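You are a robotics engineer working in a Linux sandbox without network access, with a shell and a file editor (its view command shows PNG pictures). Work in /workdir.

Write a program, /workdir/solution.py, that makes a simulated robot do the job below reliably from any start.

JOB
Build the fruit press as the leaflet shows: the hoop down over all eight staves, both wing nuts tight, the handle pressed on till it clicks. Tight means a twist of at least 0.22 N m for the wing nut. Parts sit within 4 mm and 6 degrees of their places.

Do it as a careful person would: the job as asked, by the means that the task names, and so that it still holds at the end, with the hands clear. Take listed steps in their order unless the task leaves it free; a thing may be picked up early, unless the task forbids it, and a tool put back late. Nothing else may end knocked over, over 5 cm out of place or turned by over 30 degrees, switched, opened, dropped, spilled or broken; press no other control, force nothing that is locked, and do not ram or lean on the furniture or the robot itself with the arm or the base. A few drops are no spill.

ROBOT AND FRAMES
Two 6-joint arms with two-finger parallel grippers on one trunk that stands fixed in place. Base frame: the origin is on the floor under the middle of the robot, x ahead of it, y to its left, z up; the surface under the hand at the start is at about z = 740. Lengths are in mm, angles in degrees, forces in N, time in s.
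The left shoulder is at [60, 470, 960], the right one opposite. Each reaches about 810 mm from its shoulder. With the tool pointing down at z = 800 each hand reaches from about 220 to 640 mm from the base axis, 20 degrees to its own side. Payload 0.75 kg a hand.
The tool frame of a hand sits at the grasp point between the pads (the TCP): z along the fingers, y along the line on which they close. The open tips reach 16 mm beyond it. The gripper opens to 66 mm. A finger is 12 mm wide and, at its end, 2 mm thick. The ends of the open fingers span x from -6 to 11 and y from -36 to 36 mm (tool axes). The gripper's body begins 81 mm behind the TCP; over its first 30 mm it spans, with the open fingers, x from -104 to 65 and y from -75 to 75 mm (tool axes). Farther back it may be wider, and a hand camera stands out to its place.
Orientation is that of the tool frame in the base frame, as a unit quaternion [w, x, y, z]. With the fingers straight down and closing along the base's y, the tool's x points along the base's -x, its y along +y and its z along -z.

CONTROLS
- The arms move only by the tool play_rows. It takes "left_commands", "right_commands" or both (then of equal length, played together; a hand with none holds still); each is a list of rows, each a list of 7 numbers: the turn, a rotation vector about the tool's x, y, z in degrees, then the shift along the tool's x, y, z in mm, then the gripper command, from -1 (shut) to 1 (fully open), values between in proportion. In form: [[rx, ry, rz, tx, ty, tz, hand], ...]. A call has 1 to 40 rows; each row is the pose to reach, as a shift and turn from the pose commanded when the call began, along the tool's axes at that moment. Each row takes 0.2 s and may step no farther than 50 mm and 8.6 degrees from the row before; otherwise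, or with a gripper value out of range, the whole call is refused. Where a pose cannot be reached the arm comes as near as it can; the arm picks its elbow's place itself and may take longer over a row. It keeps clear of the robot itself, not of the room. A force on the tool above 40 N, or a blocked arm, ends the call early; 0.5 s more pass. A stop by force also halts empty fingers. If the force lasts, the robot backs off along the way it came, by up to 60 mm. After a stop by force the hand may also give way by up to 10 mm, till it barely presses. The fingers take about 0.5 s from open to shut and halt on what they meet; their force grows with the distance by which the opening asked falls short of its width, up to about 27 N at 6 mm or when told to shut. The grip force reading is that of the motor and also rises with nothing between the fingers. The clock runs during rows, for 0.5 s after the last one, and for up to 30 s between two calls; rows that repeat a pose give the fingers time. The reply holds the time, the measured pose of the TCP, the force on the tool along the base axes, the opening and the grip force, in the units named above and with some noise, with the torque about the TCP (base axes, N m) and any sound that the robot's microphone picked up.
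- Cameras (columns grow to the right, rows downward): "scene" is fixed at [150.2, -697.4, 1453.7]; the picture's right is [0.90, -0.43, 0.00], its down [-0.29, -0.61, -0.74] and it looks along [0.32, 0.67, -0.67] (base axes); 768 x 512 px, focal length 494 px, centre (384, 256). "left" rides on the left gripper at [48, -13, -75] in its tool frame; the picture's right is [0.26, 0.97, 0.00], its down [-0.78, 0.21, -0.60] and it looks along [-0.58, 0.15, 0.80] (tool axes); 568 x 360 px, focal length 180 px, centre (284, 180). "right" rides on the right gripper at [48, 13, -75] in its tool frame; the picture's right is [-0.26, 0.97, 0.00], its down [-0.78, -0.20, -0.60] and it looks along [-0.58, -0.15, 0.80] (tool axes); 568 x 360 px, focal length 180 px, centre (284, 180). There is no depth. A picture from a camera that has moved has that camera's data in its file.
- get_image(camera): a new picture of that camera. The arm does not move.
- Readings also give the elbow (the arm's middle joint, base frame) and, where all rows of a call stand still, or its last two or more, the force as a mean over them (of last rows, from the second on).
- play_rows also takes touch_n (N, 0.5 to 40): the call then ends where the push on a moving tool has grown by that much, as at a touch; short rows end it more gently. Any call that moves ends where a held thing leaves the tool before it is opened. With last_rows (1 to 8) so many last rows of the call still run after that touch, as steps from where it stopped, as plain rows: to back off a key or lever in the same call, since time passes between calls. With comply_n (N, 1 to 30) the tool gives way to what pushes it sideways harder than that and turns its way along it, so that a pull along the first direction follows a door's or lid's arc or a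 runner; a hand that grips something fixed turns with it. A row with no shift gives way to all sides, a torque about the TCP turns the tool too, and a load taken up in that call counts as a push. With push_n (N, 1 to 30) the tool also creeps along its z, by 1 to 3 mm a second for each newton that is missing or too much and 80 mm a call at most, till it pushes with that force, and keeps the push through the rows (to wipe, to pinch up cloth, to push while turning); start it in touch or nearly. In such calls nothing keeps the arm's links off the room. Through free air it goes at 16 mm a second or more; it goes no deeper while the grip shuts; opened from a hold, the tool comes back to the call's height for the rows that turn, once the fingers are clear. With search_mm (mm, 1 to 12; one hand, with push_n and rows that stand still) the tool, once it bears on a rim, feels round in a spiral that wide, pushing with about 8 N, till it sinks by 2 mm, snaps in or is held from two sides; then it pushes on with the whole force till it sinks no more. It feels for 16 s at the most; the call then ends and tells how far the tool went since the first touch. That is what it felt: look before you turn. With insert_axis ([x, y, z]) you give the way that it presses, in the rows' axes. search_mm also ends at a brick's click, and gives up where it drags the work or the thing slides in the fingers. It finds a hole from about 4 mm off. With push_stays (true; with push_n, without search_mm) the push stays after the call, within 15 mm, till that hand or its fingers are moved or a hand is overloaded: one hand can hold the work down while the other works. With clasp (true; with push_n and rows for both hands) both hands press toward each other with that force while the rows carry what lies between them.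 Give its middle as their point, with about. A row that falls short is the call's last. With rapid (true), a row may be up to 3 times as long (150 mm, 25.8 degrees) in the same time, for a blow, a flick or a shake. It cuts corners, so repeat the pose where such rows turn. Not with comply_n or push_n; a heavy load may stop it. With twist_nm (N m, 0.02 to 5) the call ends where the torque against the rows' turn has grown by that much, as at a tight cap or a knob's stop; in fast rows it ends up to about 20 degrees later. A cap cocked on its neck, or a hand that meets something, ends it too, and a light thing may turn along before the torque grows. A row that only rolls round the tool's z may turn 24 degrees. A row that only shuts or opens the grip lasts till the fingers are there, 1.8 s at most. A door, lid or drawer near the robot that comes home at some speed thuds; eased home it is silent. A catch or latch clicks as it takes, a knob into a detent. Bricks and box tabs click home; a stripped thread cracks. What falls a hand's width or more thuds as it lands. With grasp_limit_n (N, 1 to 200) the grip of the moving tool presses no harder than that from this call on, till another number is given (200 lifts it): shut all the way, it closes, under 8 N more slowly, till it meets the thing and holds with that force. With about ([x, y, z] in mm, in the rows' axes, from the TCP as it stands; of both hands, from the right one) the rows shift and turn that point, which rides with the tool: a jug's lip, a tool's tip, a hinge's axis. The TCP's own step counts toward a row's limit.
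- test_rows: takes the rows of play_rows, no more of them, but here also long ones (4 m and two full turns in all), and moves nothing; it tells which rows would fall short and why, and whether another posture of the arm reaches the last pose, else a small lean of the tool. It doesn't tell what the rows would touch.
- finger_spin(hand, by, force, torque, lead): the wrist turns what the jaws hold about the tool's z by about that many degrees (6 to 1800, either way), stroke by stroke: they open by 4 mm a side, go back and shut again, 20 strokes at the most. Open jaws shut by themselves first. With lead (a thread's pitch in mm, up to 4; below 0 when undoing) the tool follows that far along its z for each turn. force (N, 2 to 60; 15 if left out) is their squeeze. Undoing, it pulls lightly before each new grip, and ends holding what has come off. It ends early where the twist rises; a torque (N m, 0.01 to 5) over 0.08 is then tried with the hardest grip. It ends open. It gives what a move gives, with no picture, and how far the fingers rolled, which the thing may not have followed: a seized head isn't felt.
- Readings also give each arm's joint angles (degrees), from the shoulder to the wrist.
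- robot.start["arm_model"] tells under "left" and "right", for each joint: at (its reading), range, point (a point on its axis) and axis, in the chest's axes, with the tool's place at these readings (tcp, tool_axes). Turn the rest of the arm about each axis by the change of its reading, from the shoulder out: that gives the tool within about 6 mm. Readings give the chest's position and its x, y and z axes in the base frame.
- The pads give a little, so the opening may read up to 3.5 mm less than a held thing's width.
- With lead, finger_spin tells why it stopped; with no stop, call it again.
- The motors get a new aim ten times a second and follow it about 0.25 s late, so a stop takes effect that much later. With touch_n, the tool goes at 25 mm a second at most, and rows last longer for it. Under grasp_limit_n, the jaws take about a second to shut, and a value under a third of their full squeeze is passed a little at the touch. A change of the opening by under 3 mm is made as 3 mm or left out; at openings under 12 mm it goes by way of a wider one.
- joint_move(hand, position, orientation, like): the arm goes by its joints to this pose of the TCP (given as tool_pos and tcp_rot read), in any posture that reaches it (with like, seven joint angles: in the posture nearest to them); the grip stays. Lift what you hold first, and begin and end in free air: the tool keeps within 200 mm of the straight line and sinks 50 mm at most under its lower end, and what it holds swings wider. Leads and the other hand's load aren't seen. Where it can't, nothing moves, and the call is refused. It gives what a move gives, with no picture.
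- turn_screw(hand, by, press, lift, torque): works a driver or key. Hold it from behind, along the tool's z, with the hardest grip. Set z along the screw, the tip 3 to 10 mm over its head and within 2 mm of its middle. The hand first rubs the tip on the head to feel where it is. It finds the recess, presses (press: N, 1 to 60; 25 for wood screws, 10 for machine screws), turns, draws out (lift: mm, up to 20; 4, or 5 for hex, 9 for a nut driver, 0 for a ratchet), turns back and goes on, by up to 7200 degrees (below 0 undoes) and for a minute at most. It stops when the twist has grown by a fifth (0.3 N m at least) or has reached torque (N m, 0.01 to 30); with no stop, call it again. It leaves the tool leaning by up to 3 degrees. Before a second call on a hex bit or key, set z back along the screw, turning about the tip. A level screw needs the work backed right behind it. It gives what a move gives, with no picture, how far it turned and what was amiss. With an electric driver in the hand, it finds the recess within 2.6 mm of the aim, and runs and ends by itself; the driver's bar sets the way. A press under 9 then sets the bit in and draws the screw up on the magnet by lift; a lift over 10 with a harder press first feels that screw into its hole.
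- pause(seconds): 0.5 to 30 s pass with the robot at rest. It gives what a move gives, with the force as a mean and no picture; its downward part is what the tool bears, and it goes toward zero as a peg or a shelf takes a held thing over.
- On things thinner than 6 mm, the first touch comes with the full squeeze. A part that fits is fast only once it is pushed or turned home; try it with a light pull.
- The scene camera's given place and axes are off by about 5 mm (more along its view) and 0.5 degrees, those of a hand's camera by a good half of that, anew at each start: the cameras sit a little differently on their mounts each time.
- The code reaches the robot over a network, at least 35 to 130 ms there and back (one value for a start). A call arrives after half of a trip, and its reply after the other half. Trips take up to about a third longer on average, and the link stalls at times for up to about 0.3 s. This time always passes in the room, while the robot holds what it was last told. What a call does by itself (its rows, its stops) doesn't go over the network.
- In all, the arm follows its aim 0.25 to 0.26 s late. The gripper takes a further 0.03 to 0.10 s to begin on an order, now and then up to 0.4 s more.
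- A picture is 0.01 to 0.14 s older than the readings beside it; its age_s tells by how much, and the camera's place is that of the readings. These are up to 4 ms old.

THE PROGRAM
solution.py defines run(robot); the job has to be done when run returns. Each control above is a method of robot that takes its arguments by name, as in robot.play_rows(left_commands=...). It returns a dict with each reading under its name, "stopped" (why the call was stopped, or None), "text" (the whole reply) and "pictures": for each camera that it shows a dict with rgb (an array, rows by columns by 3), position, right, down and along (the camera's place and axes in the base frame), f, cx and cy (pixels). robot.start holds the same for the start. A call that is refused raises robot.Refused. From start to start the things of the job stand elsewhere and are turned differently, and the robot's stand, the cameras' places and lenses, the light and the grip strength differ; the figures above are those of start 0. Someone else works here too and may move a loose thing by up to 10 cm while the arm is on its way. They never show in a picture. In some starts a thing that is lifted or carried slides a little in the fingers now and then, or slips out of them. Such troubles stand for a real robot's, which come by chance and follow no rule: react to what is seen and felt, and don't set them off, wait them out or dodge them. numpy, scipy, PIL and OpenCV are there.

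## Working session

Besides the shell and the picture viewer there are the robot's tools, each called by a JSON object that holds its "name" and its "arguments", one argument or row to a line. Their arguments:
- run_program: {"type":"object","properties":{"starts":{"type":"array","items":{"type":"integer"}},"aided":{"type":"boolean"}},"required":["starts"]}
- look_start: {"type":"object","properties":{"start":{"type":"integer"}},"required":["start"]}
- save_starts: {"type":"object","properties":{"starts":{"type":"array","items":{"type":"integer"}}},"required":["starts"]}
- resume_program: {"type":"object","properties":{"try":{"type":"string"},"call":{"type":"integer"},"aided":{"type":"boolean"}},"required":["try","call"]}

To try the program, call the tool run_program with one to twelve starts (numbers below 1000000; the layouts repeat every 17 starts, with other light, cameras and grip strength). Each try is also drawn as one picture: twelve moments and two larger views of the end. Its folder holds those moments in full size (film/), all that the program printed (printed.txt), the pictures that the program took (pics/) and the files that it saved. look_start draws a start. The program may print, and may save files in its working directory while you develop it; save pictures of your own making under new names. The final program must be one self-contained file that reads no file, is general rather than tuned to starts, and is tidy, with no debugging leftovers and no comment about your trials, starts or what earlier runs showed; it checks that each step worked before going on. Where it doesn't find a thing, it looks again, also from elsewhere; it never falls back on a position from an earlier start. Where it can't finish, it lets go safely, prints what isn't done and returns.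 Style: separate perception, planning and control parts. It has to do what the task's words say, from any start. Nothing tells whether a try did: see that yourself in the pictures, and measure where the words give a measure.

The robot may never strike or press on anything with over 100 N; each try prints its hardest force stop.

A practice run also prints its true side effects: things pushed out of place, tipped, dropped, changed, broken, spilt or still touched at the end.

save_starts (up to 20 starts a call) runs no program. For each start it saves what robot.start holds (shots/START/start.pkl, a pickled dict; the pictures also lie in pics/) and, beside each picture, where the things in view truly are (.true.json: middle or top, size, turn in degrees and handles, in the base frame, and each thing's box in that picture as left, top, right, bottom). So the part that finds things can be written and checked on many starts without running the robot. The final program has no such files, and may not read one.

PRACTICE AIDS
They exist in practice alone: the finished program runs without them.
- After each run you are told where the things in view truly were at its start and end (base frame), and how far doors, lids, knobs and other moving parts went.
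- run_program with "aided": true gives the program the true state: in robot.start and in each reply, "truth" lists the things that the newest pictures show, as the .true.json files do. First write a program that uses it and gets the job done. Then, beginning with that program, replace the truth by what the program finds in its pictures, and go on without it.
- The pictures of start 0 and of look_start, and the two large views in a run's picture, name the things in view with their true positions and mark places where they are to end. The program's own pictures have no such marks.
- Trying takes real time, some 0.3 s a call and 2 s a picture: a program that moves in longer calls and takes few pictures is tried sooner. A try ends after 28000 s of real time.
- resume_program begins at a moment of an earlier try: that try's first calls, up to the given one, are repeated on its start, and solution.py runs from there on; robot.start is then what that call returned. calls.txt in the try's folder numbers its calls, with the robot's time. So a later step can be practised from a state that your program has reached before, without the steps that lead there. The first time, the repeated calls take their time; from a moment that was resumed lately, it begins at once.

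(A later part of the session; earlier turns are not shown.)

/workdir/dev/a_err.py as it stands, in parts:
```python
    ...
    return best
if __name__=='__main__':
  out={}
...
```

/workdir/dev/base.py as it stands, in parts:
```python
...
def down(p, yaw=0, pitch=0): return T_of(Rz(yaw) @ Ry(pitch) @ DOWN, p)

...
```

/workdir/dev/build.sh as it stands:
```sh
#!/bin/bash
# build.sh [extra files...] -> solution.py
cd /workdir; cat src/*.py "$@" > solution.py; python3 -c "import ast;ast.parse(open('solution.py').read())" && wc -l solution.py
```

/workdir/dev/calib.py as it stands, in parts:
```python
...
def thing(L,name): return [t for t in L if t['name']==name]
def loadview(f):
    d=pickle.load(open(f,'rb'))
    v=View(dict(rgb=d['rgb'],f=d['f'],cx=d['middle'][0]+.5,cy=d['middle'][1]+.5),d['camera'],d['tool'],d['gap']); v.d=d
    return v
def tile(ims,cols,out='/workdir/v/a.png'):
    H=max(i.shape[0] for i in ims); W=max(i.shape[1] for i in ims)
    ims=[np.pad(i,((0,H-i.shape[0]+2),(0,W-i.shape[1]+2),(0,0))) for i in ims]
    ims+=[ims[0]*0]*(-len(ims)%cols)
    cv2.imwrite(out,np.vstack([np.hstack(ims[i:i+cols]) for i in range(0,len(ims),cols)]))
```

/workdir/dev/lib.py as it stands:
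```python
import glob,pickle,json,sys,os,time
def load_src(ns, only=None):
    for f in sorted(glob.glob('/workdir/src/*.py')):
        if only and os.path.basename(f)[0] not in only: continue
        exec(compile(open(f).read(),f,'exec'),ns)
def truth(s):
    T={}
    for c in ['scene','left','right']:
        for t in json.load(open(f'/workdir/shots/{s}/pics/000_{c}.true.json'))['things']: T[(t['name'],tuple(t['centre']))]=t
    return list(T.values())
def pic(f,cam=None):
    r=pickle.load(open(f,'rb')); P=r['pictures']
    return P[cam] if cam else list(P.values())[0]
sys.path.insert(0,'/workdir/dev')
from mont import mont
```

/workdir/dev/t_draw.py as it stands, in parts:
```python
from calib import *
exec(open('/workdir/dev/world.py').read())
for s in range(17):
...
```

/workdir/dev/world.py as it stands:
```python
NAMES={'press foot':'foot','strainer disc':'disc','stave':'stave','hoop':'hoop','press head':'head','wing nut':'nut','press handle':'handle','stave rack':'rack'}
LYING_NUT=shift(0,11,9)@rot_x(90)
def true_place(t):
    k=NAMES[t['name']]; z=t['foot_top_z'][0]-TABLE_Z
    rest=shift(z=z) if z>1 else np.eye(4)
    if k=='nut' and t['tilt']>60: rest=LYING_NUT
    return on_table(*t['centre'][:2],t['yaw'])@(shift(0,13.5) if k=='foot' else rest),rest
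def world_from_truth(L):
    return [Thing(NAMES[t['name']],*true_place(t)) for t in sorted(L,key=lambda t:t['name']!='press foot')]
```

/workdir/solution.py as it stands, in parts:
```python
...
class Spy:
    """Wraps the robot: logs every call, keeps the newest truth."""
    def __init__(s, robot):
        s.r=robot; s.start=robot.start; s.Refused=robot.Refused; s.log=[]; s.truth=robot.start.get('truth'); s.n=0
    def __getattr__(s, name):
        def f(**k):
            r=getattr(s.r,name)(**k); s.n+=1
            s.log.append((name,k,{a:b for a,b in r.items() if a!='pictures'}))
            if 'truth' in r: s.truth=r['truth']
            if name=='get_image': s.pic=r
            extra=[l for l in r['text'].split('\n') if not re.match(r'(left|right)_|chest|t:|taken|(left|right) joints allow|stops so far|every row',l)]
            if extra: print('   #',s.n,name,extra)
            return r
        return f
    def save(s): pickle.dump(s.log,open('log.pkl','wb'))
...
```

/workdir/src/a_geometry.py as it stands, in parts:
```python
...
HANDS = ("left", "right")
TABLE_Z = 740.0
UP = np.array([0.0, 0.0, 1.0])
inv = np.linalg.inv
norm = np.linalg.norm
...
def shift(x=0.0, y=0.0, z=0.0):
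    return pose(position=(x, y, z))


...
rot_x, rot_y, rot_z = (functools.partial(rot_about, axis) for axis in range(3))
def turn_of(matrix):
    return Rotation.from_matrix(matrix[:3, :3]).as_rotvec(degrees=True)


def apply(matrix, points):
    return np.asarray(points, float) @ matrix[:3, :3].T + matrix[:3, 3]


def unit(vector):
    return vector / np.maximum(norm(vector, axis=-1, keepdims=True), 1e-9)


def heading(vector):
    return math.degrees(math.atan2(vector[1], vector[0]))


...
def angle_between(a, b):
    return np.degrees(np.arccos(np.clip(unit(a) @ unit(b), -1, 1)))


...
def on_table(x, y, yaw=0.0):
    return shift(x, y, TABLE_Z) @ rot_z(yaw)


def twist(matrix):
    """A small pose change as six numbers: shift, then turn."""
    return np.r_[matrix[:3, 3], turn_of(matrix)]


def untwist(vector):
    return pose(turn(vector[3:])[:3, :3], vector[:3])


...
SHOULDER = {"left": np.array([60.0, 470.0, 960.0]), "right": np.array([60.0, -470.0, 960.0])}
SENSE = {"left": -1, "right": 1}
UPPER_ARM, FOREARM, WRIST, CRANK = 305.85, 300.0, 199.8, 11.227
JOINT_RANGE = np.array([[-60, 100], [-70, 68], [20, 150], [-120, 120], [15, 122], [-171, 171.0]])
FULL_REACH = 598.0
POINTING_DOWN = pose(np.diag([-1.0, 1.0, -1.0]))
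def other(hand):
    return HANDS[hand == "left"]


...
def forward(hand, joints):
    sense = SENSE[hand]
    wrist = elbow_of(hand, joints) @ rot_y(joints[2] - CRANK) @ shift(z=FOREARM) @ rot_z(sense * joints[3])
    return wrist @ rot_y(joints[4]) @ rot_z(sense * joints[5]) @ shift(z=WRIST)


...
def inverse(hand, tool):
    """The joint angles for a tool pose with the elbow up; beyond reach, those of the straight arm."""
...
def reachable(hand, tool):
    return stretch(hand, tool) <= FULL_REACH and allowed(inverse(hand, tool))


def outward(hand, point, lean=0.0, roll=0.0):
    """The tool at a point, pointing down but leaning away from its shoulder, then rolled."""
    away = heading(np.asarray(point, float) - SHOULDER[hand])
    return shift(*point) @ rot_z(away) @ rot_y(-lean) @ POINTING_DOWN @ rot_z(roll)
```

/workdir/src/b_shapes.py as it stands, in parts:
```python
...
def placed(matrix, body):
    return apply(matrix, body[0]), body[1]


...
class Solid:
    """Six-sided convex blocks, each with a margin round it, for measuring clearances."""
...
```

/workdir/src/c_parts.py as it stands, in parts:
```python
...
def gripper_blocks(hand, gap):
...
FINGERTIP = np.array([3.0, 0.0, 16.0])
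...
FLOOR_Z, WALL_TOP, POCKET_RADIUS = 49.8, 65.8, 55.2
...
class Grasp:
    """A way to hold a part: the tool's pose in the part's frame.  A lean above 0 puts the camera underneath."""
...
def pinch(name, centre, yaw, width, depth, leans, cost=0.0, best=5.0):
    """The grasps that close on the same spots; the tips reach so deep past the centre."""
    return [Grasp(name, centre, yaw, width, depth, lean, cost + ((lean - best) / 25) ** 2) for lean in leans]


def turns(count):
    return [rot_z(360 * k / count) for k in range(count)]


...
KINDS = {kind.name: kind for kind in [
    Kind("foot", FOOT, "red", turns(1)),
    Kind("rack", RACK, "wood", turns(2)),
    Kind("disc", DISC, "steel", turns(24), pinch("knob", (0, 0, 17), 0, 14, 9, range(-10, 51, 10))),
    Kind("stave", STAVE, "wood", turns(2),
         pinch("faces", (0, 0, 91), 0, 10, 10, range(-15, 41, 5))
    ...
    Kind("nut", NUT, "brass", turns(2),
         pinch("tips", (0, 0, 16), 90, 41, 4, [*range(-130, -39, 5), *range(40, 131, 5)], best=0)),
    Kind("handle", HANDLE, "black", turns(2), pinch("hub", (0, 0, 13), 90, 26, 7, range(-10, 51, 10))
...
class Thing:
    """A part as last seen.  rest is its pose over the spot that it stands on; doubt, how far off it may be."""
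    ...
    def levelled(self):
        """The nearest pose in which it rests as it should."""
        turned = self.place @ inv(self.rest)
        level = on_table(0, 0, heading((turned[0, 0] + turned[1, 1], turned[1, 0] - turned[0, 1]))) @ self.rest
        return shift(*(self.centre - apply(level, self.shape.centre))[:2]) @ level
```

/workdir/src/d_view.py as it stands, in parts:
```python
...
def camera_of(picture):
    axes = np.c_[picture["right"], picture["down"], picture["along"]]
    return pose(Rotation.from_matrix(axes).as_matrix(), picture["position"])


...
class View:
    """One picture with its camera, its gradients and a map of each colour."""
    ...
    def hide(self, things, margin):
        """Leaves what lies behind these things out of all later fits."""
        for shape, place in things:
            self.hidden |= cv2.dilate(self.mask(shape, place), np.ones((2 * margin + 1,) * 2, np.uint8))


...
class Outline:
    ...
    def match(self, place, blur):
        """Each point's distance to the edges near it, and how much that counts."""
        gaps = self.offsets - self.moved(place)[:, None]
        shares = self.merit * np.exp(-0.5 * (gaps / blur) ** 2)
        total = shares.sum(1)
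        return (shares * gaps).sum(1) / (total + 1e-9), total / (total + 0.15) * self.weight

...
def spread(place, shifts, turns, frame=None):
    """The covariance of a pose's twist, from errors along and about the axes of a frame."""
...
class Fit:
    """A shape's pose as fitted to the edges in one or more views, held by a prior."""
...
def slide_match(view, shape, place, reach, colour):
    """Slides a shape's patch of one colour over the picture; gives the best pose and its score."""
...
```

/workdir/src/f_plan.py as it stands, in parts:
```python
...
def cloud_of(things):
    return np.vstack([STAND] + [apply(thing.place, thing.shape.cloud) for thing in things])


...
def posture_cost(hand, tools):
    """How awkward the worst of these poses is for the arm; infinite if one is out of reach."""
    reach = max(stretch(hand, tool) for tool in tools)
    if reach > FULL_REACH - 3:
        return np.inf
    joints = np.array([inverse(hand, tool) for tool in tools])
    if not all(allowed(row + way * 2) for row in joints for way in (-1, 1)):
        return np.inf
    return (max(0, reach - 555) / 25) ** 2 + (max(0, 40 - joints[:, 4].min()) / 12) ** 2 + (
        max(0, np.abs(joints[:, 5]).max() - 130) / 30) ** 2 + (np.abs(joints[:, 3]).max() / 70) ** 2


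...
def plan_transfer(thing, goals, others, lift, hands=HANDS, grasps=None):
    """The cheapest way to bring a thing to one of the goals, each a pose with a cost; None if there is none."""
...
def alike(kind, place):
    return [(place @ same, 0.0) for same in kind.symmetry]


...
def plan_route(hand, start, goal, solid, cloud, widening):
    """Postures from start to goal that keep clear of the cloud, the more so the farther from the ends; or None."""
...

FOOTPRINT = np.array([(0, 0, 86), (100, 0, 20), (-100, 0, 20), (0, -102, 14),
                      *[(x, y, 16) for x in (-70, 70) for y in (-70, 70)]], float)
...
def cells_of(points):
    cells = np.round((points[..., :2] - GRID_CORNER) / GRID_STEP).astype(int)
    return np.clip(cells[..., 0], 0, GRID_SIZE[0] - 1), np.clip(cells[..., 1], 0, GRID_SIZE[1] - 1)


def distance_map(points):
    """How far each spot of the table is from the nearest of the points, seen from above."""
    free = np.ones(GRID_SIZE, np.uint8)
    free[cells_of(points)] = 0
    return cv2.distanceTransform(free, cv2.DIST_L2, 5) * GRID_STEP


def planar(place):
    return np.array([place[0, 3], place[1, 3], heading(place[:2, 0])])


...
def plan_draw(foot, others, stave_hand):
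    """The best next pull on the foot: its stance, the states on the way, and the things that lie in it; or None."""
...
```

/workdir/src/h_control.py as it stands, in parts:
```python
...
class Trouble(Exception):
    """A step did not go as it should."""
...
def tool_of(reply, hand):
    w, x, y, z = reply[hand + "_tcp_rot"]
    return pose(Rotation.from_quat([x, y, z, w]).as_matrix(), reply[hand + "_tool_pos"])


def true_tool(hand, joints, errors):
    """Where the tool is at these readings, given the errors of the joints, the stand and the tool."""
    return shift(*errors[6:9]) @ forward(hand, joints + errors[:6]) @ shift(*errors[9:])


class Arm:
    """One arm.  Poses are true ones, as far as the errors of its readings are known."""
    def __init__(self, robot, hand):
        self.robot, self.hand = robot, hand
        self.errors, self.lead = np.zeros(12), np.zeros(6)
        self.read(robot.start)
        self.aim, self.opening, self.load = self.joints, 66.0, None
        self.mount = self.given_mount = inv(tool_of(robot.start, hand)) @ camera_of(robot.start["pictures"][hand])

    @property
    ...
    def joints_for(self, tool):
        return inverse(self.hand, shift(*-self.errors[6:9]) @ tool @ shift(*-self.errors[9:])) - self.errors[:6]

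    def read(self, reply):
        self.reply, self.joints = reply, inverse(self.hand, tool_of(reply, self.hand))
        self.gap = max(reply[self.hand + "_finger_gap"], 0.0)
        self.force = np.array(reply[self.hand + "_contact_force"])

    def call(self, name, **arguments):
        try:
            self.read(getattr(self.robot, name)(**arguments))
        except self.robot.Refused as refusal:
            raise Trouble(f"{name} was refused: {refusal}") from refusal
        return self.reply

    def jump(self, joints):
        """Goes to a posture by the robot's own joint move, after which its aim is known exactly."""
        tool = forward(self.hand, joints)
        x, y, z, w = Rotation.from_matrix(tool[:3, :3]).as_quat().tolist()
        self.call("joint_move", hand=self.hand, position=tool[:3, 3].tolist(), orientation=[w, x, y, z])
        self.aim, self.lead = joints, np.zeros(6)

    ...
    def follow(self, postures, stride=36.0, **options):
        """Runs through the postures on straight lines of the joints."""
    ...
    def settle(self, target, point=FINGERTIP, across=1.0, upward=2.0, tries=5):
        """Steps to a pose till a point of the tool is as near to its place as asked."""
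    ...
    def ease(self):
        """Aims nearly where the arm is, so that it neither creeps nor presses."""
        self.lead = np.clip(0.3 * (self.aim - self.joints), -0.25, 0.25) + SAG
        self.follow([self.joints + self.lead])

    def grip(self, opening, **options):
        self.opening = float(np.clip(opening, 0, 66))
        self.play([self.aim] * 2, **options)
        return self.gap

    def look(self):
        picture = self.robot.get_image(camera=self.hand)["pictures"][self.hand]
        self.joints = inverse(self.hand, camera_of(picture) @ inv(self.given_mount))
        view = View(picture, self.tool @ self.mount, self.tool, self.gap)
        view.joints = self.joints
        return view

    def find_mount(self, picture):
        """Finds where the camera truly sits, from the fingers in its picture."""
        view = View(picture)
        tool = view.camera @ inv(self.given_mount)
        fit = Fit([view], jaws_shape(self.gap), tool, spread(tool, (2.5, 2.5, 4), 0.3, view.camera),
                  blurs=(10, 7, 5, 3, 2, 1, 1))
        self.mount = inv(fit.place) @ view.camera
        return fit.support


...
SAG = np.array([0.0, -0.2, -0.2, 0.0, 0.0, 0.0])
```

```bash
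cd /workdir; sed -i 's/\[-70, 68\]/[-70, 70]/; s/\[15, 122\], \[-171, 171.0\]/[15, 123], [-170, 170.0]/' src/a_geometry.py
cat > src/e_track.py <<'E'


def nearby(thing, things, reach=260.0):
    return [(item.shape, item.place) for item in things if item is not thing and norm(item.centre - thing.centre) < reach]


def best_fit(view, shape, prior, covariance, others, starts, blurs, enough):
    """Fits from one start after another, till a fit is good enough."""
    best = None
    for start in starts:
        fit = Fit([view], shape, prior, covariance, others, start, blurs)
        if best is None or fit.support > best.support:
            best = fit
        if best.support > enough:
            break
    return best


def scattered(place, covariance, count):
    steps = np.random.default_rng(0).multivariate_normal(np.zeros(6), covariance, count)
    return [place] + [place @ untwist(step) for step in steps]


def track(view, thing, others, shifts=1.5, turns=0.4):
    """Fits a thing near where it is taken to be; the hand's own pose may be off by so much."""
    prior = thing.levelled()
    centre = shift(*thing.centre)
    covariance = (spread(prior, shifts, turns, view.tool)
                  + spread(prior, (thing.doubt, thing.doubt, 0), (0, 0, 60 * thing.doubt / thing.shape.radius), centre))
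    scale = view.f / norm(thing.centre - view.camera[:3, 3])
    reach = scale * np.hypot(thing.doubt, shifts)
    starts = scattered(thing.place, covariance, 4)
    if reach > 4 and thing.colour in view.cues:
        starts.insert(0, slide_match(view, thing.shape, thing.place, int(3 * reach), thing.colour)[0])
    blurs = [blur for blur in (7.0, 4.5) if blur < 1.3 * reach] + [2.8, 1.6, 0.9]
    return best_fit(view, thing.shape, prior, covariance, others, starts, blurs, 0.62)


def track_held(view, thing, grasp, held):
    """Fits a thing in the fingers.  held is its pose in the tool's frame, as last seen."""
    prior = view.tool @ inv(grasp.tool)
    covariance = spread(prior, (3.0, 0.6, 3.0), (1.5, 4.0, 2.5), view.tool @ shift(3, 0, 8))
    starts = [view.tool @ held] + scattered(prior, covariance, 5)
    return best_fit(view, thing.shape, prior, covariance, (), starts, (4.5, 2.8, 1.6, 0.9), 0.62)
E
cat > src/j_job.py <<'E'


# =============================================================================
# The job
# =============================================================================

def fit_errors(sightings, foot):
    """The errors of both arms' readings and the foot's pose, from sightings of the foot in the tools' frames."""
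    doubts = np.tile([0.7, 0.7, 0.7, 2.5, 2.0, 2.5, 4, 4, 4, 1.5, 1.5, 1.5], 2)

    def residuals(x):
        errors = dict(zip(HANDS, x[:24].reshape(2, 12)))
        misses = [twist(inv(true_tool(hand, joints, errors[hand])) @ on_table(*x[24:]) @ inv(seen))
                  for hand, joints, seen in sightings]
        return np.r_[(np.array(misses) / (1, 1, 1, 0.2, 0.2, 0.2)).ravel(), x[:24] / doubts]

    x = least_squares(residuals, np.r_[np.zeros(24), planar(foot)], loss="soft_l1", f_scale=2.0).x
    return dict(zip(HANDS, x[:24].reshape(2, 12))), on_table(*x[24:])


def parked(hand):
    return outward(hand, (235, -SENSE[hand] * 440, 1090))


def overlooking(hand, point, target, roll=0.0):
    """The tool at a point, turned so that the target lies in the clear part of its picture."""
    sight = np.asarray(target, float) - point
    slope = angle_between(sight, -UP)
    tools = [shift(*point) @ rot_z(heading(sight)) @ rot_y(-min(slope - 18, 35) + 0) @ POINTING_DOWN @ rot_z(roll)]
    return tools[0]


class Hands:
    """Takes and leaves things with either arm, and keeps track of where they are."""

    def __init__(self, robot):
        self.robot = robot
        self.arms = {hand: Arm(robot, hand) for hand in HANDS}
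        self.things = []

    def of_kind(self, name):
        return [thing for thing in self.things if thing.kind.name == name]

    def others(self, thing):
        return [item for item in self.things if item is not thing]

    def travel(self, arm, target):
        idle = self.arms[other(arm.hand)]
        if norm(idle.tool[:3, 3] - parked(idle.hand)[:3, 3]) > 40:
            self.go(idle, parked(idle.hand))
        self.go(arm, target)

    def go(self, arm, target):
        blocks = gripper_blocks(arm.hand, arm.gap if arm.load else arm.opening)
        if arm.load:
            blocks += [(placed(arm.held, block), 0.0) for block in arm.load.shape.boxes]
        start, goal, cloud = inverse(arm.hand, arm.tool), inverse(arm.hand, target), cloud_of(self.others(arm.load))
        for widening in (0.12, 0.04, 0.0):
            route = plan_route(arm.hand, start, goal, Solid(blocks), cloud, widening)
            if route:
                break
        else:
            raise Trouble("there is no clear way")
        postures = [arm.joints_for(forward(arm.hand, joints)) for joints in route]
        arm.lead = SAG.copy()
        arm.follow([posture + SAG for posture in postures])
        arm.lead += 0.7 * (postures[-1] - arm.joints)

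    def observe(self, view, thing, arm, **doubts):
        """Corrects a thing's place, and that of all that sits in it, from a view."""
        group = [item for item in self.things if item.seat is thing]
        fit = track(view, thing, nearby(thing, self.others(arm.load)), **doubts)
        if fit.support > 0.4:
            change = fit.place @ inv(thing.place)
            for item in [thing, *group]:
                item.place = change @ item.place
            thing.doubt = 1.5
        return fit

    def take(self, thing, stance, lift=30.0):
        arm, grasp = self.arms[stance.hand], stance.grasp
        same = min(thing.kind.symmetry, key=lambda same: norm(turn_of(inv(thing.place @ same) @ stance.place)))
        thing.place, thing.rest = thing.place @ same, thing.rest @ same
        arm.opening = stance.opening
        self.travel(arm, thing.place @ grasp.tool @ shift(z=-55))
        for back in (55, 25):
            if back < 55:
                arm.settle(thing.place @ grasp.tool @ shift(z=-back), across=2.5, upward=5, tries=2)
            if self.observe(arm.look(), thing, arm).support < 0.4:
                raise Trouble(f"the {thing.kind.name} is not where it was")
        arm.settle(thing.place @ grasp.tool @ shift(z=-10), across=2.0, upward=4, tries=3)
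        arm.settle(thing.place @ grasp.tool, across=1.5, upward=1.5)
        arm.ease()
        gap = arm.grip(0)
        if not -4.5 < gap - grasp.width < 4:
            raise Trouble(f"the fingers did not get the {thing.kind.name}")
        arm.load, arm.grasp, arm.held = thing, grasp, inv(arm.tool) @ thing.place
        if lift:
            thing.seat = None
            tool = arm.tool
            arm.lead = SAG + (0, -0.8, 0, 0, 0, 0)
            arm.step(shift(z=lift) @ tool)

    def sight(self, arm, base):
        """Looks at the held thing and at the base that it is to go on."""
        view = arm.look()
        fit = track_held(view, arm.load, arm.grasp, arm.held)
        if fit.support > 0.4:
            arm.held = inv(view.tool) @ fit.place
        view.hide([(arm.load.shape, view.tool @ arm.held)], 2)
        if base:
            self.observe(view, base, arm)

    def lower(self, arm, goal, top, bottom, point):
        """Lowers the held thing from one height over its goal to another; false if it meets something."""
        point = apply(arm.held, point)
        for height in np.linspace(top, bottom, int((top - bottom) / 3.5) + 2)[1:]:
            arm.step(shift(z=height) @ goal @ inv(arm.held), gain=0.5)
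        target, stalls = shift(z=bottom) @ goal @ inv(arm.held), 0
        while arm.miss(target, point)[2] > 2.0 and stalls < 3:
            before = arm.miss(target, point)[2]
            arm.step(target, gain=0.5)
            stalls += before - arm.miss(target, point)[2] < 0.7
        return stalls < 3

    def leave(self, thing, stance, base, entry, lift, point=(0, 0, 0)):
        """Sets the held thing down.  Its last millimetres, from the height of entry, are guided by the base."""
        arm = self.arms[stance.hand]
        local = inv(base.place) @ stance.place if base else stance.place

        def goal():
            return base.place @ local if base else local

        def hover(height, **limits):
            arm.settle(shift(z=height) @ goal() @ inv(arm.held), apply(arm.held, point), **limits)

        self.travel(arm, shift(z=lift) @ goal() @ inv(arm.held))
        self.sight(arm, base)
        for attempt in range(4):
            hover(entry + 8, across=1.5, upward=3, tries=4)
            self.sight(arm, base)
            hover(entry + 4, across=0.9, upward=2.5, tries=4)
            if self.lower(arm, goal(), entry + 4, max(entry - 5, 0), point):
                break
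            self.sight(arm, base)
            arm.lead = SAG + (0, -0.8, 0, 0, 0, 0)
        else:
            raise Trouble(f"the {thing.kind.name} does not go in")
        if entry > 5:
            arm.step(shift(z=-3) @ goal() @ inv(arm.held), gain=0, stride=4)
        thing.place, thing.seat, thing.doubt = goal(), base, 1.5
        thing.rest = inv(on_table(*planar(base.levelled() if base else local))) @ (base.levelled() @ local if base else local)
        self.release(arm, stance.opening)

    def release(self, arm, opening):
        arm.ease()
        arm.grip(opening)
        arm.load = None
        tool = arm.tool
        arm.lead = SAG + (0, -0.8, 0, 0, 0, 0)
        arm.step(tool @ shift(z=-22))
        arm.step(tool @ shift(z=-55), stride=30)

    def draw(self, foot, stance, path):
        """Draws the foot along a path of its states."""
        arm = self.arms[stance.hand]
        self.take(foot, stance, lift=0)
        tools = [on_table(*state) @ inv(on_table(*path[0])) @ arm.tool for state in path]
        points, lead = np.array([apply(tool, FINGERTIP) for tool in tools]), np.zeros(3)
        way = unit(points[-1] - points[0])
        for _ in range(2 * len(path) + 12):
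            here = apply(arm.tool, FINGERTIP)
            index = int(norm(points - here, axis=1).argmin())
            left = (points[-1] - here) @ way
            if left < 3:
                break
            miss = points[index] - here
            lead = lead + 0.4 * (miss - way * (miss @ way))
            if -arm.force @ way < 29:
                lead = lead + way * (4 if getattr(self, "sliding", False) else 8)
            arm.lead = SAG.copy()
            arm.step(shift(*lead) @ tools[index], gain=0, stride=8)
        foot.place, foot.doubt = on_table(*path[index]), 8.0
        arm.step(arm.tool, gain=0)
        self.release(arm, stance.opening)
        self.observe(arm.look(), foot, arm)
E
cat > dev/devtools.py <<'E'

import pickle, time, os, glob
np.set_printoptions(precision=1, suppress=True, linewidth=200)
exec(open('/workdir/dev/world.py').read())
class Spy:
    """Wraps the robot: logs every call, keeps the newest truth."""
    def __init__(s, robot):
        global SPY; SPY=s
        s.r=robot; s.start=robot.start; s.Refused=robot.Refused; s.log=[]; s.truth=robot.start.get('truth'); s.n=0; s.out=open('log.txt','w')
    def __getattr__(s, name):
        def f(**k):
            r=getattr(s.r,name)(**k); s.n+=1
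            if 'truth' in r: s.truth=r['truth']
            extra=[l for l in r['text'].split('\n') if not re.match(r'(left|right)_|chest|t:|taken|(left|right) joints allow|stops so far|every row',l)]
            if extra: log('   #',name,extra)
            return r
        return f
def log(*a):
    print(SPY.n,*[round(float(x),2) if isinstance(x,(float,np.floating)) else x for x in a],file=SPY.out,flush=True)
def say(*a):
    log(*a); print(SPY.n,*[round(float(x),2) if isinstance(x,(float,np.floating)) else x for x in a],flush=True)
def keep(view,name,**k):
    pickle.dump(dict(rgb=view.rgb.astype(np.uint8),camera=view.camera,tool=view.tool,gap=view.gap,f=view.f,middle=view.middle,**k),open(name+'.view','wb'))
def tpose(t,off=(0,0)): return on_table(*t['centre'][:2],t['yaw'])@shift(*off)
def thing_(L,name): return [t for t in L if t['name']==name]
def pack(things): return [(t.kind.name,t.place,t.rest,t.doubt,things.index(t.seat) if t.seat else None) for t in things]
def unpack(P):
    T=[Thing(*p[:4]) for p in P]
    for t,p in zip(T,P): t.seat=T[p[4]] if p[4] is not None else None
    return T
def shape_name(s): return [k for k in KINDS if KINDS[k].shape is s][0]
_track,_held=track,track_held
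def track(view,thing,others,**k):
    t0=time.process_time(); f=_track(view,thing,others,**k)
    log('track',thing.kind.name,f.support,int(f.seen),'moved',apply(f.place,thing.shape.centre)-thing.centre,turn_of(f.place@inv(thing.place)),time.process_time()-t0)
    keep(view,f'{SPY.n:04d}_{thing.kind.name}',kind=thing.kind.name,prior=thing.place,rest=thing.rest,doubt=thing.doubt,place=f.place,others=[(shape_name(s),p) for s,p in others],hidden=np.packbits(view.hidden),truth=SPY.truth); return f
def track_held(view,thing,grasp,held):
    f=_held(view,thing,grasp,held)
    log('held',thing.kind.name,f.support,int(f.seen),twist(inv(view.tool)@f.place@grasp.tool))
    keep(view,f'{SPY.n:04d}_held_{thing.kind.name}',kind=thing.kind.name,prior=view.tool@held,grasp=grasp.tool,place=f.place,others=[],truth=SPY.truth); return f
_step=Arm.step
def step(self,target,*a,**k):
    _step(self,target,*a,**k)
    p=apply(self.held,(0,0,0)) if self.load else FINGERTIP
    log('  step to',apply(target,p),'miss',self.miss(target,p),'F',self.force,'gap',self.gap)
Arm.step=step
def checkpoint(H,name):
    for h in HANDS: a=H.arms[h]
    H.arms['left'].call('pause',seconds=.5)
    pickle.dump(dict(things=pack(H.things),arms={h:{k:getattr(a,k) for k in('errors','lead','aim','opening','mount','given_mount')} for h,a in H.arms.items()},t=H.arms['left'].reply['t'],n=SPY.n),open(f'ckpt_{name}.pkl','wb'))
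    say('checkpoint',name)
def restore(H,robot):
    if robot.start['t']<1: return None
    F=[f for f in glob.glob('/workdir/runs/*/ckpt_*.pkl') for d in [pickle.load(open(f,'rb'))] if abs(d['t']-robot.start['t'])<.06]
    f=sorted(F)[-1]; d=pickle.load(open(f,'rb')); H.things=unpack(d['things']); SPY.n=d['n']
    for h,a in H.arms.items(): a.__dict__.update(d['arms'][h])
    say('restored',f); return f.split('ckpt_')[1][:-4]
def tr(name,near=None):
    L=[t for t in SPY.truth if NAMES[t['name']]==name]
    if near is not None: L=sorted(L,key=lambda t:norm(t['centre']-near))[:1]
    return [(t['centre'],t['yaw'],t['tilt']) for t in L]
E
python3 - <<'E'
s=open('/workdir/src/h_control.py').read()
s=s.replace('''        self.mount = self.given_mount = inv(tool_of(robot.start, hand)) @ camera_of(robot.start["pictures"][hand])
''','''        self.grasp = self.held = self.mount = self.given_mount = None
''').replace('''    def find_mount(self, picture):
        """Finds where the camera truly sits, from the fingers in its picture."""
        view = View(picture)
        tool = view.camera @ inv(self.given_mount)
''','''    def find_mount(self):
        """Finds where the camera truly sits, from the fingers in its first picture."""
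        view, tool = View(self.robot.start["pictures"][self.hand]), tool_of(self.robot.start, self.hand)
        self.given_mount = inv(tool) @ view.camera
''')
open('/workdir/src/h_control.py','w').write(s)
E
cat > dev/e8.py <<'E'
def calibrate(H):
    foot=H.things[0]; sightings=[]
    for h,a in H.arms.items():
        a.find_mount(); a.jump(inverse(h,parked(h)))
    for h,a in H.arms.items():
        s=-SENSE[h]; a.opening=66
        for point,roll in (((300,s*330,1060),0),((480,s*270,1050),25),((330,s*110,1050),-30),((290,s*20,1000),20)):
            T=overlooking(h,point,foot.centre-(0,0,60),roll)
            if not reachable(h,T): say('unreachable',point); continue
            H.travel(a,T); v=a.look(); foot.doubt=3
            f=track(v,foot,nearby(foot,H.things),shifts=4,turns=3)
            if f.support>.5: sightings.append((h,v.joints,inv(v.tool)@f.place))
    E,foot.place=fit_errors(sightings,foot.place)
    for h in HANDS: H.arms[h].errors=E[h]; say(h,E[h])
    say('foot',planar(foot.place),tr('foot'))
def move(H,t,goals,base,entry,lift,**k):
    p=plan_transfer(t,goals,H.others(t),lift,**k)
    say('transfer',t.kind.name,p.hand,p.grasp.name,p.grasp.lean,p.cost,p.take.opening,p.leave.opening)
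    H.take(t,p.take); H.leave(t,p.leave,base,entry,lift)
    a=H.arms[p.hand]; v=a.look(); f=track(v,t,nearby(t,H.things)); say('left',t.kind.name,f.support,t.centre,tr(t.kind.name,t.centre),tr('foot'))
def run(robot):
    robot=Spy(robot); H=Hands(robot); at=restore(H,robot)
    if not at:
        H.things=world_from_truth(robot.truth); calibrate(H); checkpoint(H,'cal'); at='cal'
    foot=H.things[0]
    if at=='cal':
        for t,xy in zip(sorted(H.of_kind('nut'),key=lambda t:t.centre[1]),((300,-260),(300,260))):
            move(H,t,[(on_table(*xy,yaw),0.) for yaw in range(0,360,15)],None,0,30)
        checkpoint(H,'nuts'); at='nuts'
    if at=='nuts':
        for i in range(3):
            p=plan_draw(foot,H.others(foot),'left')
            if not p: break
            say('draw',p[0].hand,p[1][-1],[t.kind.name for t in p[2]]); H.draw(foot,*p[:2]); say(planar(foot.place),tr('foot'))
        checkpoint(H,'drawn'); at='drawn'
    if at=='drawn':
        t=H.of_kind('disc')[0]; move(H,t,alike(t.kind,foot.place@shift(z=FLOOR_Z)),foot,16,35)
        checkpoint(H,'disc'); at='disc'
E
dev/build.sh dev/devtools.py dev/e8.py
cat > dev/show.py <<'E'
"""show.py run cols pattern... : overlays of saved fits"""
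from calib import *
def rundir(r): return sorted(glob.glob(f'/workdir/runs/{r}*'))[-1]
if __name__=='__main__':
    d=rundir(sys.argv[1]); cols=int(sys.argv[2]); ims=[]
    for pat in sys.argv[3:]:
        full=pat.endswith('!'); pat=pat.rstrip('!')
        for f in sorted(glob.glob(f'{d}/{pat}*.view')):
            v=loadview(f); D=v.d
            if 'hidden' in D: v.hidden=np.unpackbits(D['hidden'])[:v.hidden.size].reshape(v.size)
            W=1500//cols
            im=draw(v,[(KINDS[D['kind']].shape,D['place'])] if 'kind' in D else [],others=[(KINDS[k].shape,p) for k,p in D.get('others',[])],maxw=(W,W*.75),pad=25,box=(0,0,v.size[1],v.size[0]) if full else None)
            cv2.putText(im,os.path.basename(f)[:-5],(3,14),0,.5,(255,255,0),1); ims.append(im)
    tile(ims,cols)
E
```

```text
1381 solution.py
```

{"name": "run_program", "arguments": {
  "starts": [13],
  "aided": true
}}

```text
start 13: the program crashed; ended at 58 s after 42 calls; force stops 0; side effects: none; picture: runs/011_start13/film.png
truly, at the start (base frame, mm): press foot middle [565.0, -31.0, 845.0], turned -90.0 degrees; strainer disc middle [388.0, -223.0, 753.0], turned -101.0 degrees; stave middle [436.0, 231.0, 802.0], turned -98.0 degrees; stave middle [486.0, 224.0, 802.0], turned -98.0 degrees; stave middle [536.0, 217.0, 802.0], turned -98.0 degrees; stave middle [585.0, 210.0, 802.0], turned -98.0 degrees; stave middle [427.0, 162.0, 802.0], turned -98.0 degrees; stave middle [476.0, 155.0, 802.0], turned -98.0 degrees; stave middle [526.0, 148.0, 802.0], turned -98.0 degrees; stave middle [575.0, 141.0, 802.0], turned -98.0 degrees; hoop middle [402.0, -378.0, 749.0], turned 178.0 degrees; press head middle [647.0, -346.0, 800.0], turned -81.0 degrees; wing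 nut middle [302.0, -81.0, 749.0], turned -2.0 degrees; wing nut middle [315.0, 42.0, 749.0], turned 147.0 degrees; press handle middle [743.0, 227.0, 751.0], turned -88.0 degrees; stave rack middle [506.0, 186.0, 753.0], turned -98.0 degrees
truly, at the end (base frame, mm): press foot middle [565.0, -31.0, 845.0], turned -90.0 degrees; strainer disc middle [388.0, -223.0, 753.0], turned -101.0 degrees; stave middle [436.0, 231.0, 802.0], turned -98.0 degrees; stave middle [486.0, 224.0, 802.0], turned -98.0 degrees; stave middle [536.0, 217.0, 802.0], turned -98.0 degrees; stave middle [585.0, 210.0, 802.0], turned -98.0 degrees; stave middle [427.0, 162.0, 802.0], turned -98.0 degrees; stave middle [476.0, 155.0, 802.0], turned -98.0 degrees; stave middle [526.0, 148.0, 802.0], turned -98.0 degrees; stave middle [575.0, 141.0, 802.0], turned -98.0 degrees; hoop middle [402.0, -378.0, 749.0], turned 178.0 degrees; press head middle [647.0, -346.0, 800.0], turned -81.0 degrees; wing nut middle [300.0, -262.0, 751.0], turned 15.0 degrees; wing nut middle [315.0, 42.0, 749.0], turned 147.0 degrees; press handle middle [743.0, 227.0, 751.0], turned -88.0 degrees
19 left [ 0.3  0.8  0.3 -1.9  0.4  0.4  0.9 -0.5  7.7 -0.6 -0.1 -0.9]
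19 right [ 0.9  0.6 -0.6 -2.9  0.5 -3.7 -0.9  0.5  3.5  2.3  0.3 -0.1]
19 foot [578.9 -33.6 -89.7] [([565.0, -31.0, 845.0], -90.0, 0)]
20 checkpoint cal
20 transfer nut right tips 45 10.68 65 65
42 left nut 0.65 [ 300.  -260.   750.9] [([300.0, -262.0, 751.0], 15.0, 0)] [([565.0, -31.0, 845.0], -90.0, 0)]
Traceback (most recent call last):
  File "solution.py", line 1371, in run
    move(H,t,[(on_table(*xy,yaw),0.) for yaw in range(0,360,15)],None,0,30)
    ~~~~^^^^^^^^^^^^^^^^^^^^^^^^^^^^^^^^^^^^^^^^^^^^^^^^^^^^^^^^^^^^^^^^^^^
  File "solution.py", line 1361, in move
    say('transfer',t.kind.name,p.hand,p.grasp.name,p.grasp.lean,p.cost,p.take.opening,p.leave.opening)
                               ^^^^^^
AttributeError: 'NoneType' object has no attribute 'hand'
```

```bash
cd /workdir; wc -l src/*; python3 - <<'E'
s=open('src/c_parts.py').read()
s=s.replace('''pinch("tips", (0, 0, 16), 90, 41, 4, [*range(-130, -39, 5), *range(40, 131, 5)], best=0)),''','''
         pinch("tips", (0, 0, 16), 90, 41, 4, range(-140, 141, 5), best=None)),'''.lstrip('\n '))
s=s.replace('''    return [Grasp(name, centre, yaw, width, depth, lean, cost + ((lean - best) / 25) ** 2) for lean in leans]''','''    return [Grasp(name, centre, yaw, width, depth, lean, cost + (0 if best is None else ((lean - best) / 25) ** 2))
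            for lean in leans]''')
open('src/c_parts.py','w').write(s)
s=open('src/f_plan.py').read()
s=s.replace('''    return (max(0, reach - 555) / 25) ** 2 + (max(0, 40 - joints[:, 4].min()) / 12) ** 2 + (
        max(0, np.abs(joints[:, 5]).max() - 130) / 30) ** 2 + (np.abs(joints[:, 3]).max() / 70) ** 2''','''    strains = [(reach - 555) / 25, (40 - joints[:, 4].min()) / 12, (np.abs(joints[:, 5]).max() - 130) / 30,
               np.abs(joints[:, 3]).max() / 70, angle_between(tools[0][:3, 2], -UP) / 60]
    return (np.maximum(strains, 0) ** 2).sum()''')
s=s.replace('''FOOTPRINT = ''','''def handy_places(thing, hand, others, keep_out, rest):
    """Free places on the table, with a cost each, from which a hand can take a thing with ease."""
    spots = np.array([(x, y) for x in range(300, 521, 20) for y in range(-500, 501, 20)], float)
    size = norm((apply(rest, thing.shape.vertices) - apply(rest, thing.shape.centre))[:, :2], axis=1).max()
    room = distance_map(np.vstack([cloud_of(others)[:, :2], keep_out]))[cells_of(spots)] - size
    reach = norm(spots - SHOULDER[hand][:2], axis=1)
    cost = ((np.maximum(70 - room, 0) / 20) ** 2 + (np.maximum(np.abs(reach - 420) - 70, 0) / 35) ** 2
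            + norm(spots - thing.centre[:2], axis=1) / 300)
    cost[(room < 20) | (reach > 560) | (spots[:, 0] - size < 265)] = np.inf
    places = []
    while len(places) < 25 and np.isfinite(cost.min()):
        spot = spots[cost.argmin()]
        for yaw in (0, 35, -35, 70, -70):
            place = on_table(*spot, heading(spot - SHOULDER[hand][:2]) - 90 + yaw) @ rest
            places.append((shift(*(spot - apply(place, thing.shape.centre)[:2])) @ place, cost.min() + (yaw / 25) ** 2))
        cost[norm(spots - spot, axis=1) < 75] = np.inf
    return places


FOOTPRINT = ''',1)
open('src/f_plan.py','w').write(s)
s=open('src/j_job.py').read()
s=s.replace('''        thing.rest = inv(on_table(*planar(base.levelled() if base else local))) @ (base.levelled() @ local if base else local)
''','''        thing.rest = local if base else shift(*-local[:2, 3], -TABLE_Z) @ local
''')
open('src/j_job.py','w').write(s)
s=open('dev/world.py').read()
open('dev/world.py','w').write(s)
s=open('dev/e8.py').read()
s=s.replace('''    say('transfer\'''','''    if not p: return False
    say('transfer\'''').replace("tr('foot'))\ndef run","tr('foot')); return True\ndef run")
s=s.replace('''        for t,xy in zip(sorted(H.of_kind('nut'),key=lambda t:t.centre[1]),((300,-260),(300,260))):
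            move(H,t,[(on_table(*xy,yaw),0.) for yaw in range(0,360,15)],None,0,30)
''','''        ko=np.array([(x,y) for x in range(250,600,10) for y in range(-150,150,10)])
        for t,h in zip(sorted(H.of_kind('nut'),key=lambda t:t.centre[1]),('right','left')):
            for i in range(2):
                if move(H,t,[(p@s,c) for p,c in handy_places(t,h,H.others(t),ko,np.eye(4)) for s in turns(2)],None,0,30): break
                move(H,t,[(p@s,c) for p,c in handy_places(t,h,H.others(t),ko,LYING_NUT) for s in turns(2)],None,0,30)
''')
s+='''    if at=='disc':
        P=[foot.place@rot_z(45*k-90)@shift(0,POCKET_RADIUS,FLOOR_Z) for k in range(8)]
        far=lambda k:-norm(P[k][:3,3]-SHOULDER['left'])
        for k in sorted((0,2,4,6),key=far)+sorted((1,3,5,7),key=far):
            for t in sorted([t for t in H.of_kind('stave') if t.seat is None],key=lambda t:-norm(t.centre-SHOULDER['left'])):
                if move(H,t,alike(t.kind,foot.place@rot_z(45*k-90)@shift(0,POCKET_RADIUS,FLOOR_Z)),foot,16,35): break
            else: say('no plan',k)
        checkpoint(H,'staves')
'''
open('dev/e8.py','w').write(s)
E
dev/build.sh dev/devtools.py dev/e8.py; cat runs/011_start13/log.txt; tail -3 runs/011_start13/calls.txt | cut -c1-200
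```

```text
  150 src/a_geometry.py
  113 src/b_shapes.py
  173 src/c_parts.py
  236 src/d_view.py
   44 src/e_track.py
  243 src/f_plan.py
  137 src/h_control.py
  186 src/j_job.py
 1282 total
1414 solution.py
4 track foot 0.55 438 moved [  5.4 -13.1  22.8] [-2.6 -1.3  0.5] 0.37
6 track foot 0.61 573 moved [  5.4 -11.9  15.5] [-2.1 -0.8  0.5] 0.33
8 track foot 0.65 635 moved [ -3.4 -10.3   1.1] [-2.1  0.4  0.7] 0.07
10 track foot 0.63 660 moved [-4.8 -7.  -8.3] [-1.5  1.3  0.4] 0.08
13 track foot 0.61 479 moved [15.4 -2.  18.6] [ 4.7  1.4 -4.2] 0.33
15 track foot 0.66 664 moved [15.5  5.6 13.5] [ 3.5  2.3 -4.1] 0.16
17 track foot 0.67 712 moved [ -2.   -8.9 -10.9] [ 3.4  2.4 -4.2] 0.06
19 track foot 0.64 679 moved [ -7.4 -17.2 -18.6] [ 3.4  2.6 -3.7] 0.38
19 left [ 0.3  0.8  0.3 -1.9  0.4  0.4  0.9 -0.5  7.7 -0.6 -0.1 -0.9]
19 right [ 0.9  0.6 -0.6 -2.9  0.5 -3.7 -0.9  0.5  3.5  2.3  0.3 -0.1]
19 foot [578.9 -33.6 -89.7] [([565.0, -31.0, 845.0], -90.0, 0)]
20 checkpoint cal
20 transfer nut right tips 45 10.68 65 65
22 track nut 0.71 94 moved [-0.5  3.2  3.4] [0.2 0.  0. ] 0.02
23   step to [300.8 -97.7 767.2] miss [-1.  -5.1 -2.4] F [-1.2 -1.9  2. ] gap 65.9
24   step to [300.8 -97.7 767.2] miss [ 0.7 -2.1 -1.6] F [-2.8 -2.7  2.1] gap 65.9
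25 track nut 0.72 110 moved [-0.1  0.3  1.1] [-0.   0.   0.2] 0.01
26   step to [301.1 -86.8 757.6] miss [-1.5 -1.  -0.3] F [-2.1 -2.5  2.9] gap 65.9
27   step to [301.4 -79.7 750.6] miss [0.  0.6 1.3] F [-1.2 -2.1  2.9] gap 65.9
30   step to [301.8 -66.6 783.4] miss [-0.  -0.4 -4.1] F [ 1.9  3.7 -4.3] gap 40.5
32 held nut 0.63 111 [-1.7 -0.2 -1.  -0.3 -0.1  0.5]
33   step to [ 300. -260.  748.] miss [ 0.  -0.6 -1.1] F [1.3 0.8 2.2] gap 40.5
34 held nut 0.65 111 [-1.8 -0.  -0.9  0.   0.3  0.7]
35   step to [ 300. -260.  744.] miss [0.2 0.1 0.1] F [1.2 1.1 1.8] gap 40.5
36   step to [ 300. -260.  742.] miss [-0.6 -1.3 -1. ] F [-1.2 -0.9  1.6] gap 40.5
37   step to [ 300. -260.  740.] miss [-0.8 -1.6  0.5] F [-1.3 -2.2  5.6] gap 40.5
40   step to [ 295.4 -248.8  766.5] miss [-1.  -5.6 -4.6] F [ 0.6 -0.1 -2.8] gap 64.7
41   step to [ 289.3 -226.   789.6] miss [-0.8 -2.4 -2.4] F [-0.4 -0.6 -3.3] gap 64.7
42 track nut 0.65 92 moved [-1.3 -0.3  0.7] [-0.   0.   0.9] 0.01
42 left nut 0.65 [ 300.  -260.   750.9] [([300.0, -262.0, 751.0], 15.0, 0)] [([565.0, -31.0, 845.0], -90.0, 0)]
40 57.2 s play_rows
41 58.2 s play_rows
42 58.3 s get_image
```

{"name": "resume_program", "arguments": {
  "try": "011_start13",
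  "call": 20,
  "aided": true
}}

```text
start 13: the program crashed; ended at 62 s after 25 calls; force stops 0; side effects: none; picture: runs/012_start13/film.png
truly, at the start (base frame, mm): press foot middle [565.0, -31.0, 845.0], turned -90.0 degrees; strainer disc middle [388.0, -223.0, 753.0], turned -101.0 degrees; stave middle [436.0, 231.0, 802.0], turned -98.0 degrees; stave middle [486.0, 224.0, 802.0], turned -98.0 degrees; stave middle [536.0, 217.0, 802.0], turned -98.0 degrees; stave middle [585.0, 210.0, 802.0], turned -98.0 degrees; stave middle [427.0, 162.0, 802.0], turned -98.0 degrees; stave middle [476.0, 155.0, 802.0], turned -98.0 degrees; stave middle [526.0, 148.0, 802.0], turned -98.0 degrees; stave middle [575.0, 141.0, 802.0], turned -98.0 degrees; hoop middle [402.0, -378.0, 749.0], turned 178.0 degrees; press head middle [647.0, -346.0, 800.0], turned -81.0 degrees; wing nut middle [302.0, -81.0, 749.0], turned -2.0 degrees; wing nut middle [315.0, 42.0, 749.0], turned 147.0 degrees; press handle middle [743.0, 227.0, 751.0], turned -88.0 degrees; stave rack middle [506.0, 186.0, 753.0], turned -98.0 degrees
truly, at the end (base frame, mm): press foot middle [565.0, -31.0, 845.0], turned -90.0 degrees; strainer disc middle [388.0, -223.0, 753.0], turned -101.0 degrees; stave middle [436.0, 231.0, 802.0], turned -98.0 degrees; stave middle [486.0, 224.0, 802.0], turned -98.0 degrees; stave middle [536.0, 217.0, 802.0], turned -98.0 degrees; stave middle [585.0, 210.0, 802.0], turned -98.0 degrees; stave middle [427.0, 162.0, 802.0], turned -98.0 degrees; stave middle [476.0, 155.0, 802.0], turned -98.0 degrees; stave middle [526.0, 148.0, 802.0], turned -98.0 degrees; stave middle [575.0, 141.0, 802.0], turned -98.0 degrees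; hoop middle [402.0, -378.0, 749.0], turned 178.0 degrees; press head middle [647.0, -346.0, 800.0], turned -81.0 degrees; wing nut middle [521.0, -259.0, 751.0], turned 79.0 degrees; wing nut middle [315.0, 42.0, 749.0], turned 147.0 degrees; press handle middle [743.0, 227.0, 751.0], turned -88.0 degrees; leaflet middle [848.0, -74.0, 873.0], turned -84.0 degrees
20 restored /workdir/runs/011_start13/ckpt_cal.pkl
20 transfer nut right tips 45 13.0 65 65
Traceback (most recent call last):
  File "solution.py", line 1395, in run
    if move(H,t,[(p@s,c) for p,c in handy_places(t,h,H.others(t),ko,np.eye(4)) for s in turns(2)],None,0,30): break
       ~~~~^^^^^^^^^^^^^^^^^^^^^^^^^^^^^^^^^^^^^^^^^^^^^^^^^^^^^^^^^^^^^^^^^^^^^^^^^^^^^^^^^^^^^^^^^^^^^^^^^
  File "solution.py", line 1385, in move
    a=H.arms[p.hand]; v=a.look(); f=track(v,t,nearby(t,H.things)); say('left',t.kind.name,f.support,t.centre,tr(t.kind.name,t.centre),tr('foot')); return True
                                                                                                             ~~^^^^^^^^^^^^^^^^^^^^^^
  File "solution.py", line 1362, in tr
    L=[t for t in SPY.truth if NAMES[t['name']]==name]
                               ~~~~~^^^^^^^^^^^
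KeyError: 'leaflet'
```

```bash
cd /workdir; sed -i "s/NAMES\[t\['name'\]\]==name/NAMES.get(t['name'])==name/" dev/devtools.py; sed -i "s/key=lambda t:t\['name'\]!='press foot')\]/key=lambda t:t['name']!='press foot') if t['name'] in NAMES]/" dev/world.py; dev/build.sh dev/devtools.py dev/e8.py; grep -h -o '{[^{]*"leaflet"[^}]*}' -r shots runs --include=*.json | sort -u | head -5; python3 - <<'E'
import pickle,glob
for f in glob.glob('/workdir/runs/012*/*.view'):
    L=[t for t in pickle.load(open(f,'rb'))['truth'] if t['name']=='leaflet']
    if L: print(L); break
E
```

```text
1414 solution.py
[{'name': 'leaflet', 'centre': [848.0, -74.0, 873.0], 'size': [420.0, 193.0, 265.0], 'yaw': -84.0, 'tilt': 0, 'foot_top_z': [740.0, 1005.0]}]
```

{"name": "resume_program", "arguments": {
  "try": "011_start13",
  "call": 20,
  "aided": true
}}

```text
start 13: the program crashed; ended at 126 s after 79 calls; force stops 0; side effects: fp nut is still touched; picture: runs/013_start13/film.png
truly, at the start (base frame, mm): press foot middle [565.0, -31.0, 845.0], turned -90.0 degrees; strainer disc middle [388.0, -223.0, 753.0], turned -101.0 degrees; stave middle [436.0, 231.0, 802.0], turned -98.0 degrees; stave middle [486.0, 224.0, 802.0], turned -98.0 degrees; stave middle [536.0, 217.0, 802.0], turned -98.0 degrees; stave middle [585.0, 210.0, 802.0], turned -98.0 degrees; stave middle [427.0, 162.0, 802.0], turned -98.0 degrees; stave middle [476.0, 155.0, 802.0], turned -98.0 degrees; stave middle [526.0, 148.0, 802.0], turned -98.0 degrees; stave middle [575.0, 141.0, 802.0], turned -98.0 degrees; hoop middle [402.0, -378.0, 749.0], turned 178.0 degrees; press head middle [647.0, -346.0, 800.0], turned -81.0 degrees; wing nut middle [302.0, -81.0, 749.0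], turned -2.0 degrees; wing nut middle [315.0, 42.0, 749.0], turned 147.0 degrees; press handle middle [743.0, 227.0, 751.0], turned -88.0 degrees; stave rack middle [506.0, 186.0, 753.0], turned -98.0 degrees
truly, at the end (base frame, mm): press foot middle [565.0, -31.0, 845.0], turned -90.0 degrees; strainer disc middle [388.0, -223.0, 753.0], turned -101.0 degrees; stave middle [436.0, 231.0, 802.0], turned -98.0 degrees; stave middle [486.0, 224.0, 802.0], turned -98.0 degrees; stave middle [536.0, 217.0, 802.0], turned -98.0 degrees; stave middle [585.0, 210.0, 802.0], turned -98.0 degrees; stave middle [427.0, 162.0, 802.0], turned -98.0 degrees; stave middle [476.0, 155.0, 802.0], turned -98.0 degrees; stave middle [526.0, 148.0, 802.0], turned -98.0 degrees; stave middle [575.0, 141.0, 802.0], turned -98.0 degrees; hoop middle [402.0, -378.0, 749.0], turned 178.0 degrees; press head middle [647.0, -346.0, 800.0], turned -81.0 degrees; wing nut middle [522.0, -257.0, 751.0], turned 79.0 degrees; wing nut middle [342.0, 225.0, 752.0], turned 145.0 degrees; press handle middle [743.0, 227.0, 751.0], turned -88.0 degrees; stave rack middle [506.0, 186.0, 753.0], turned -98.0 degrees
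20 restored /workdir/runs/011_start13/ckpt_cal.pkl
20 transfer nut right tips 45 13.0 65 65
48 left nut 0.68 [ 520.  -260.   750.9] [([522.0, -257.0, 751.0], 79.0, 0)] [([565.0, -31.0, 845.0], -90.0, 0)]
48 transfer nut left tips -90 3.96 65 65
90 left nut 0.69 [320. 240. 749.] [([322.0, 240.0, 749.0], -130.0, 90)] [([565.0, -31.0, 845.0], -90.0, 0)]
90 transfer nut left tips -90 3.54 65 65
Traceback (most recent call last):
  File "solution.py", line 1396, in run
    move(H,t,[(p@s,c) for p,c in handy_places(t,h,H.others(t),ko,LYING_NUT) for s in turns(2)],None,0,30)
    ~~~~^^^^^^^^^^^^^^^^^^^^^^^^^^^^^^^^^^^^^^^^^^^^^^^^^^^^^^^^^^^^^^^^^^^^^^^^^^^^^^^^^^^^^^^^^^^^^^^^^
  File "solution.py", line 1384, in move
    H.take(t,p.take); H.leave(t,p.leave,base,entry,lift)
    ~~~~~~^^^^^^^^^^
  File "solution.py", line 1213, in take
    raise Trouble(f"the fingers did not get the {thing.kind.name}")
<run_path>.Trouble: the fingers did not get the nut
```

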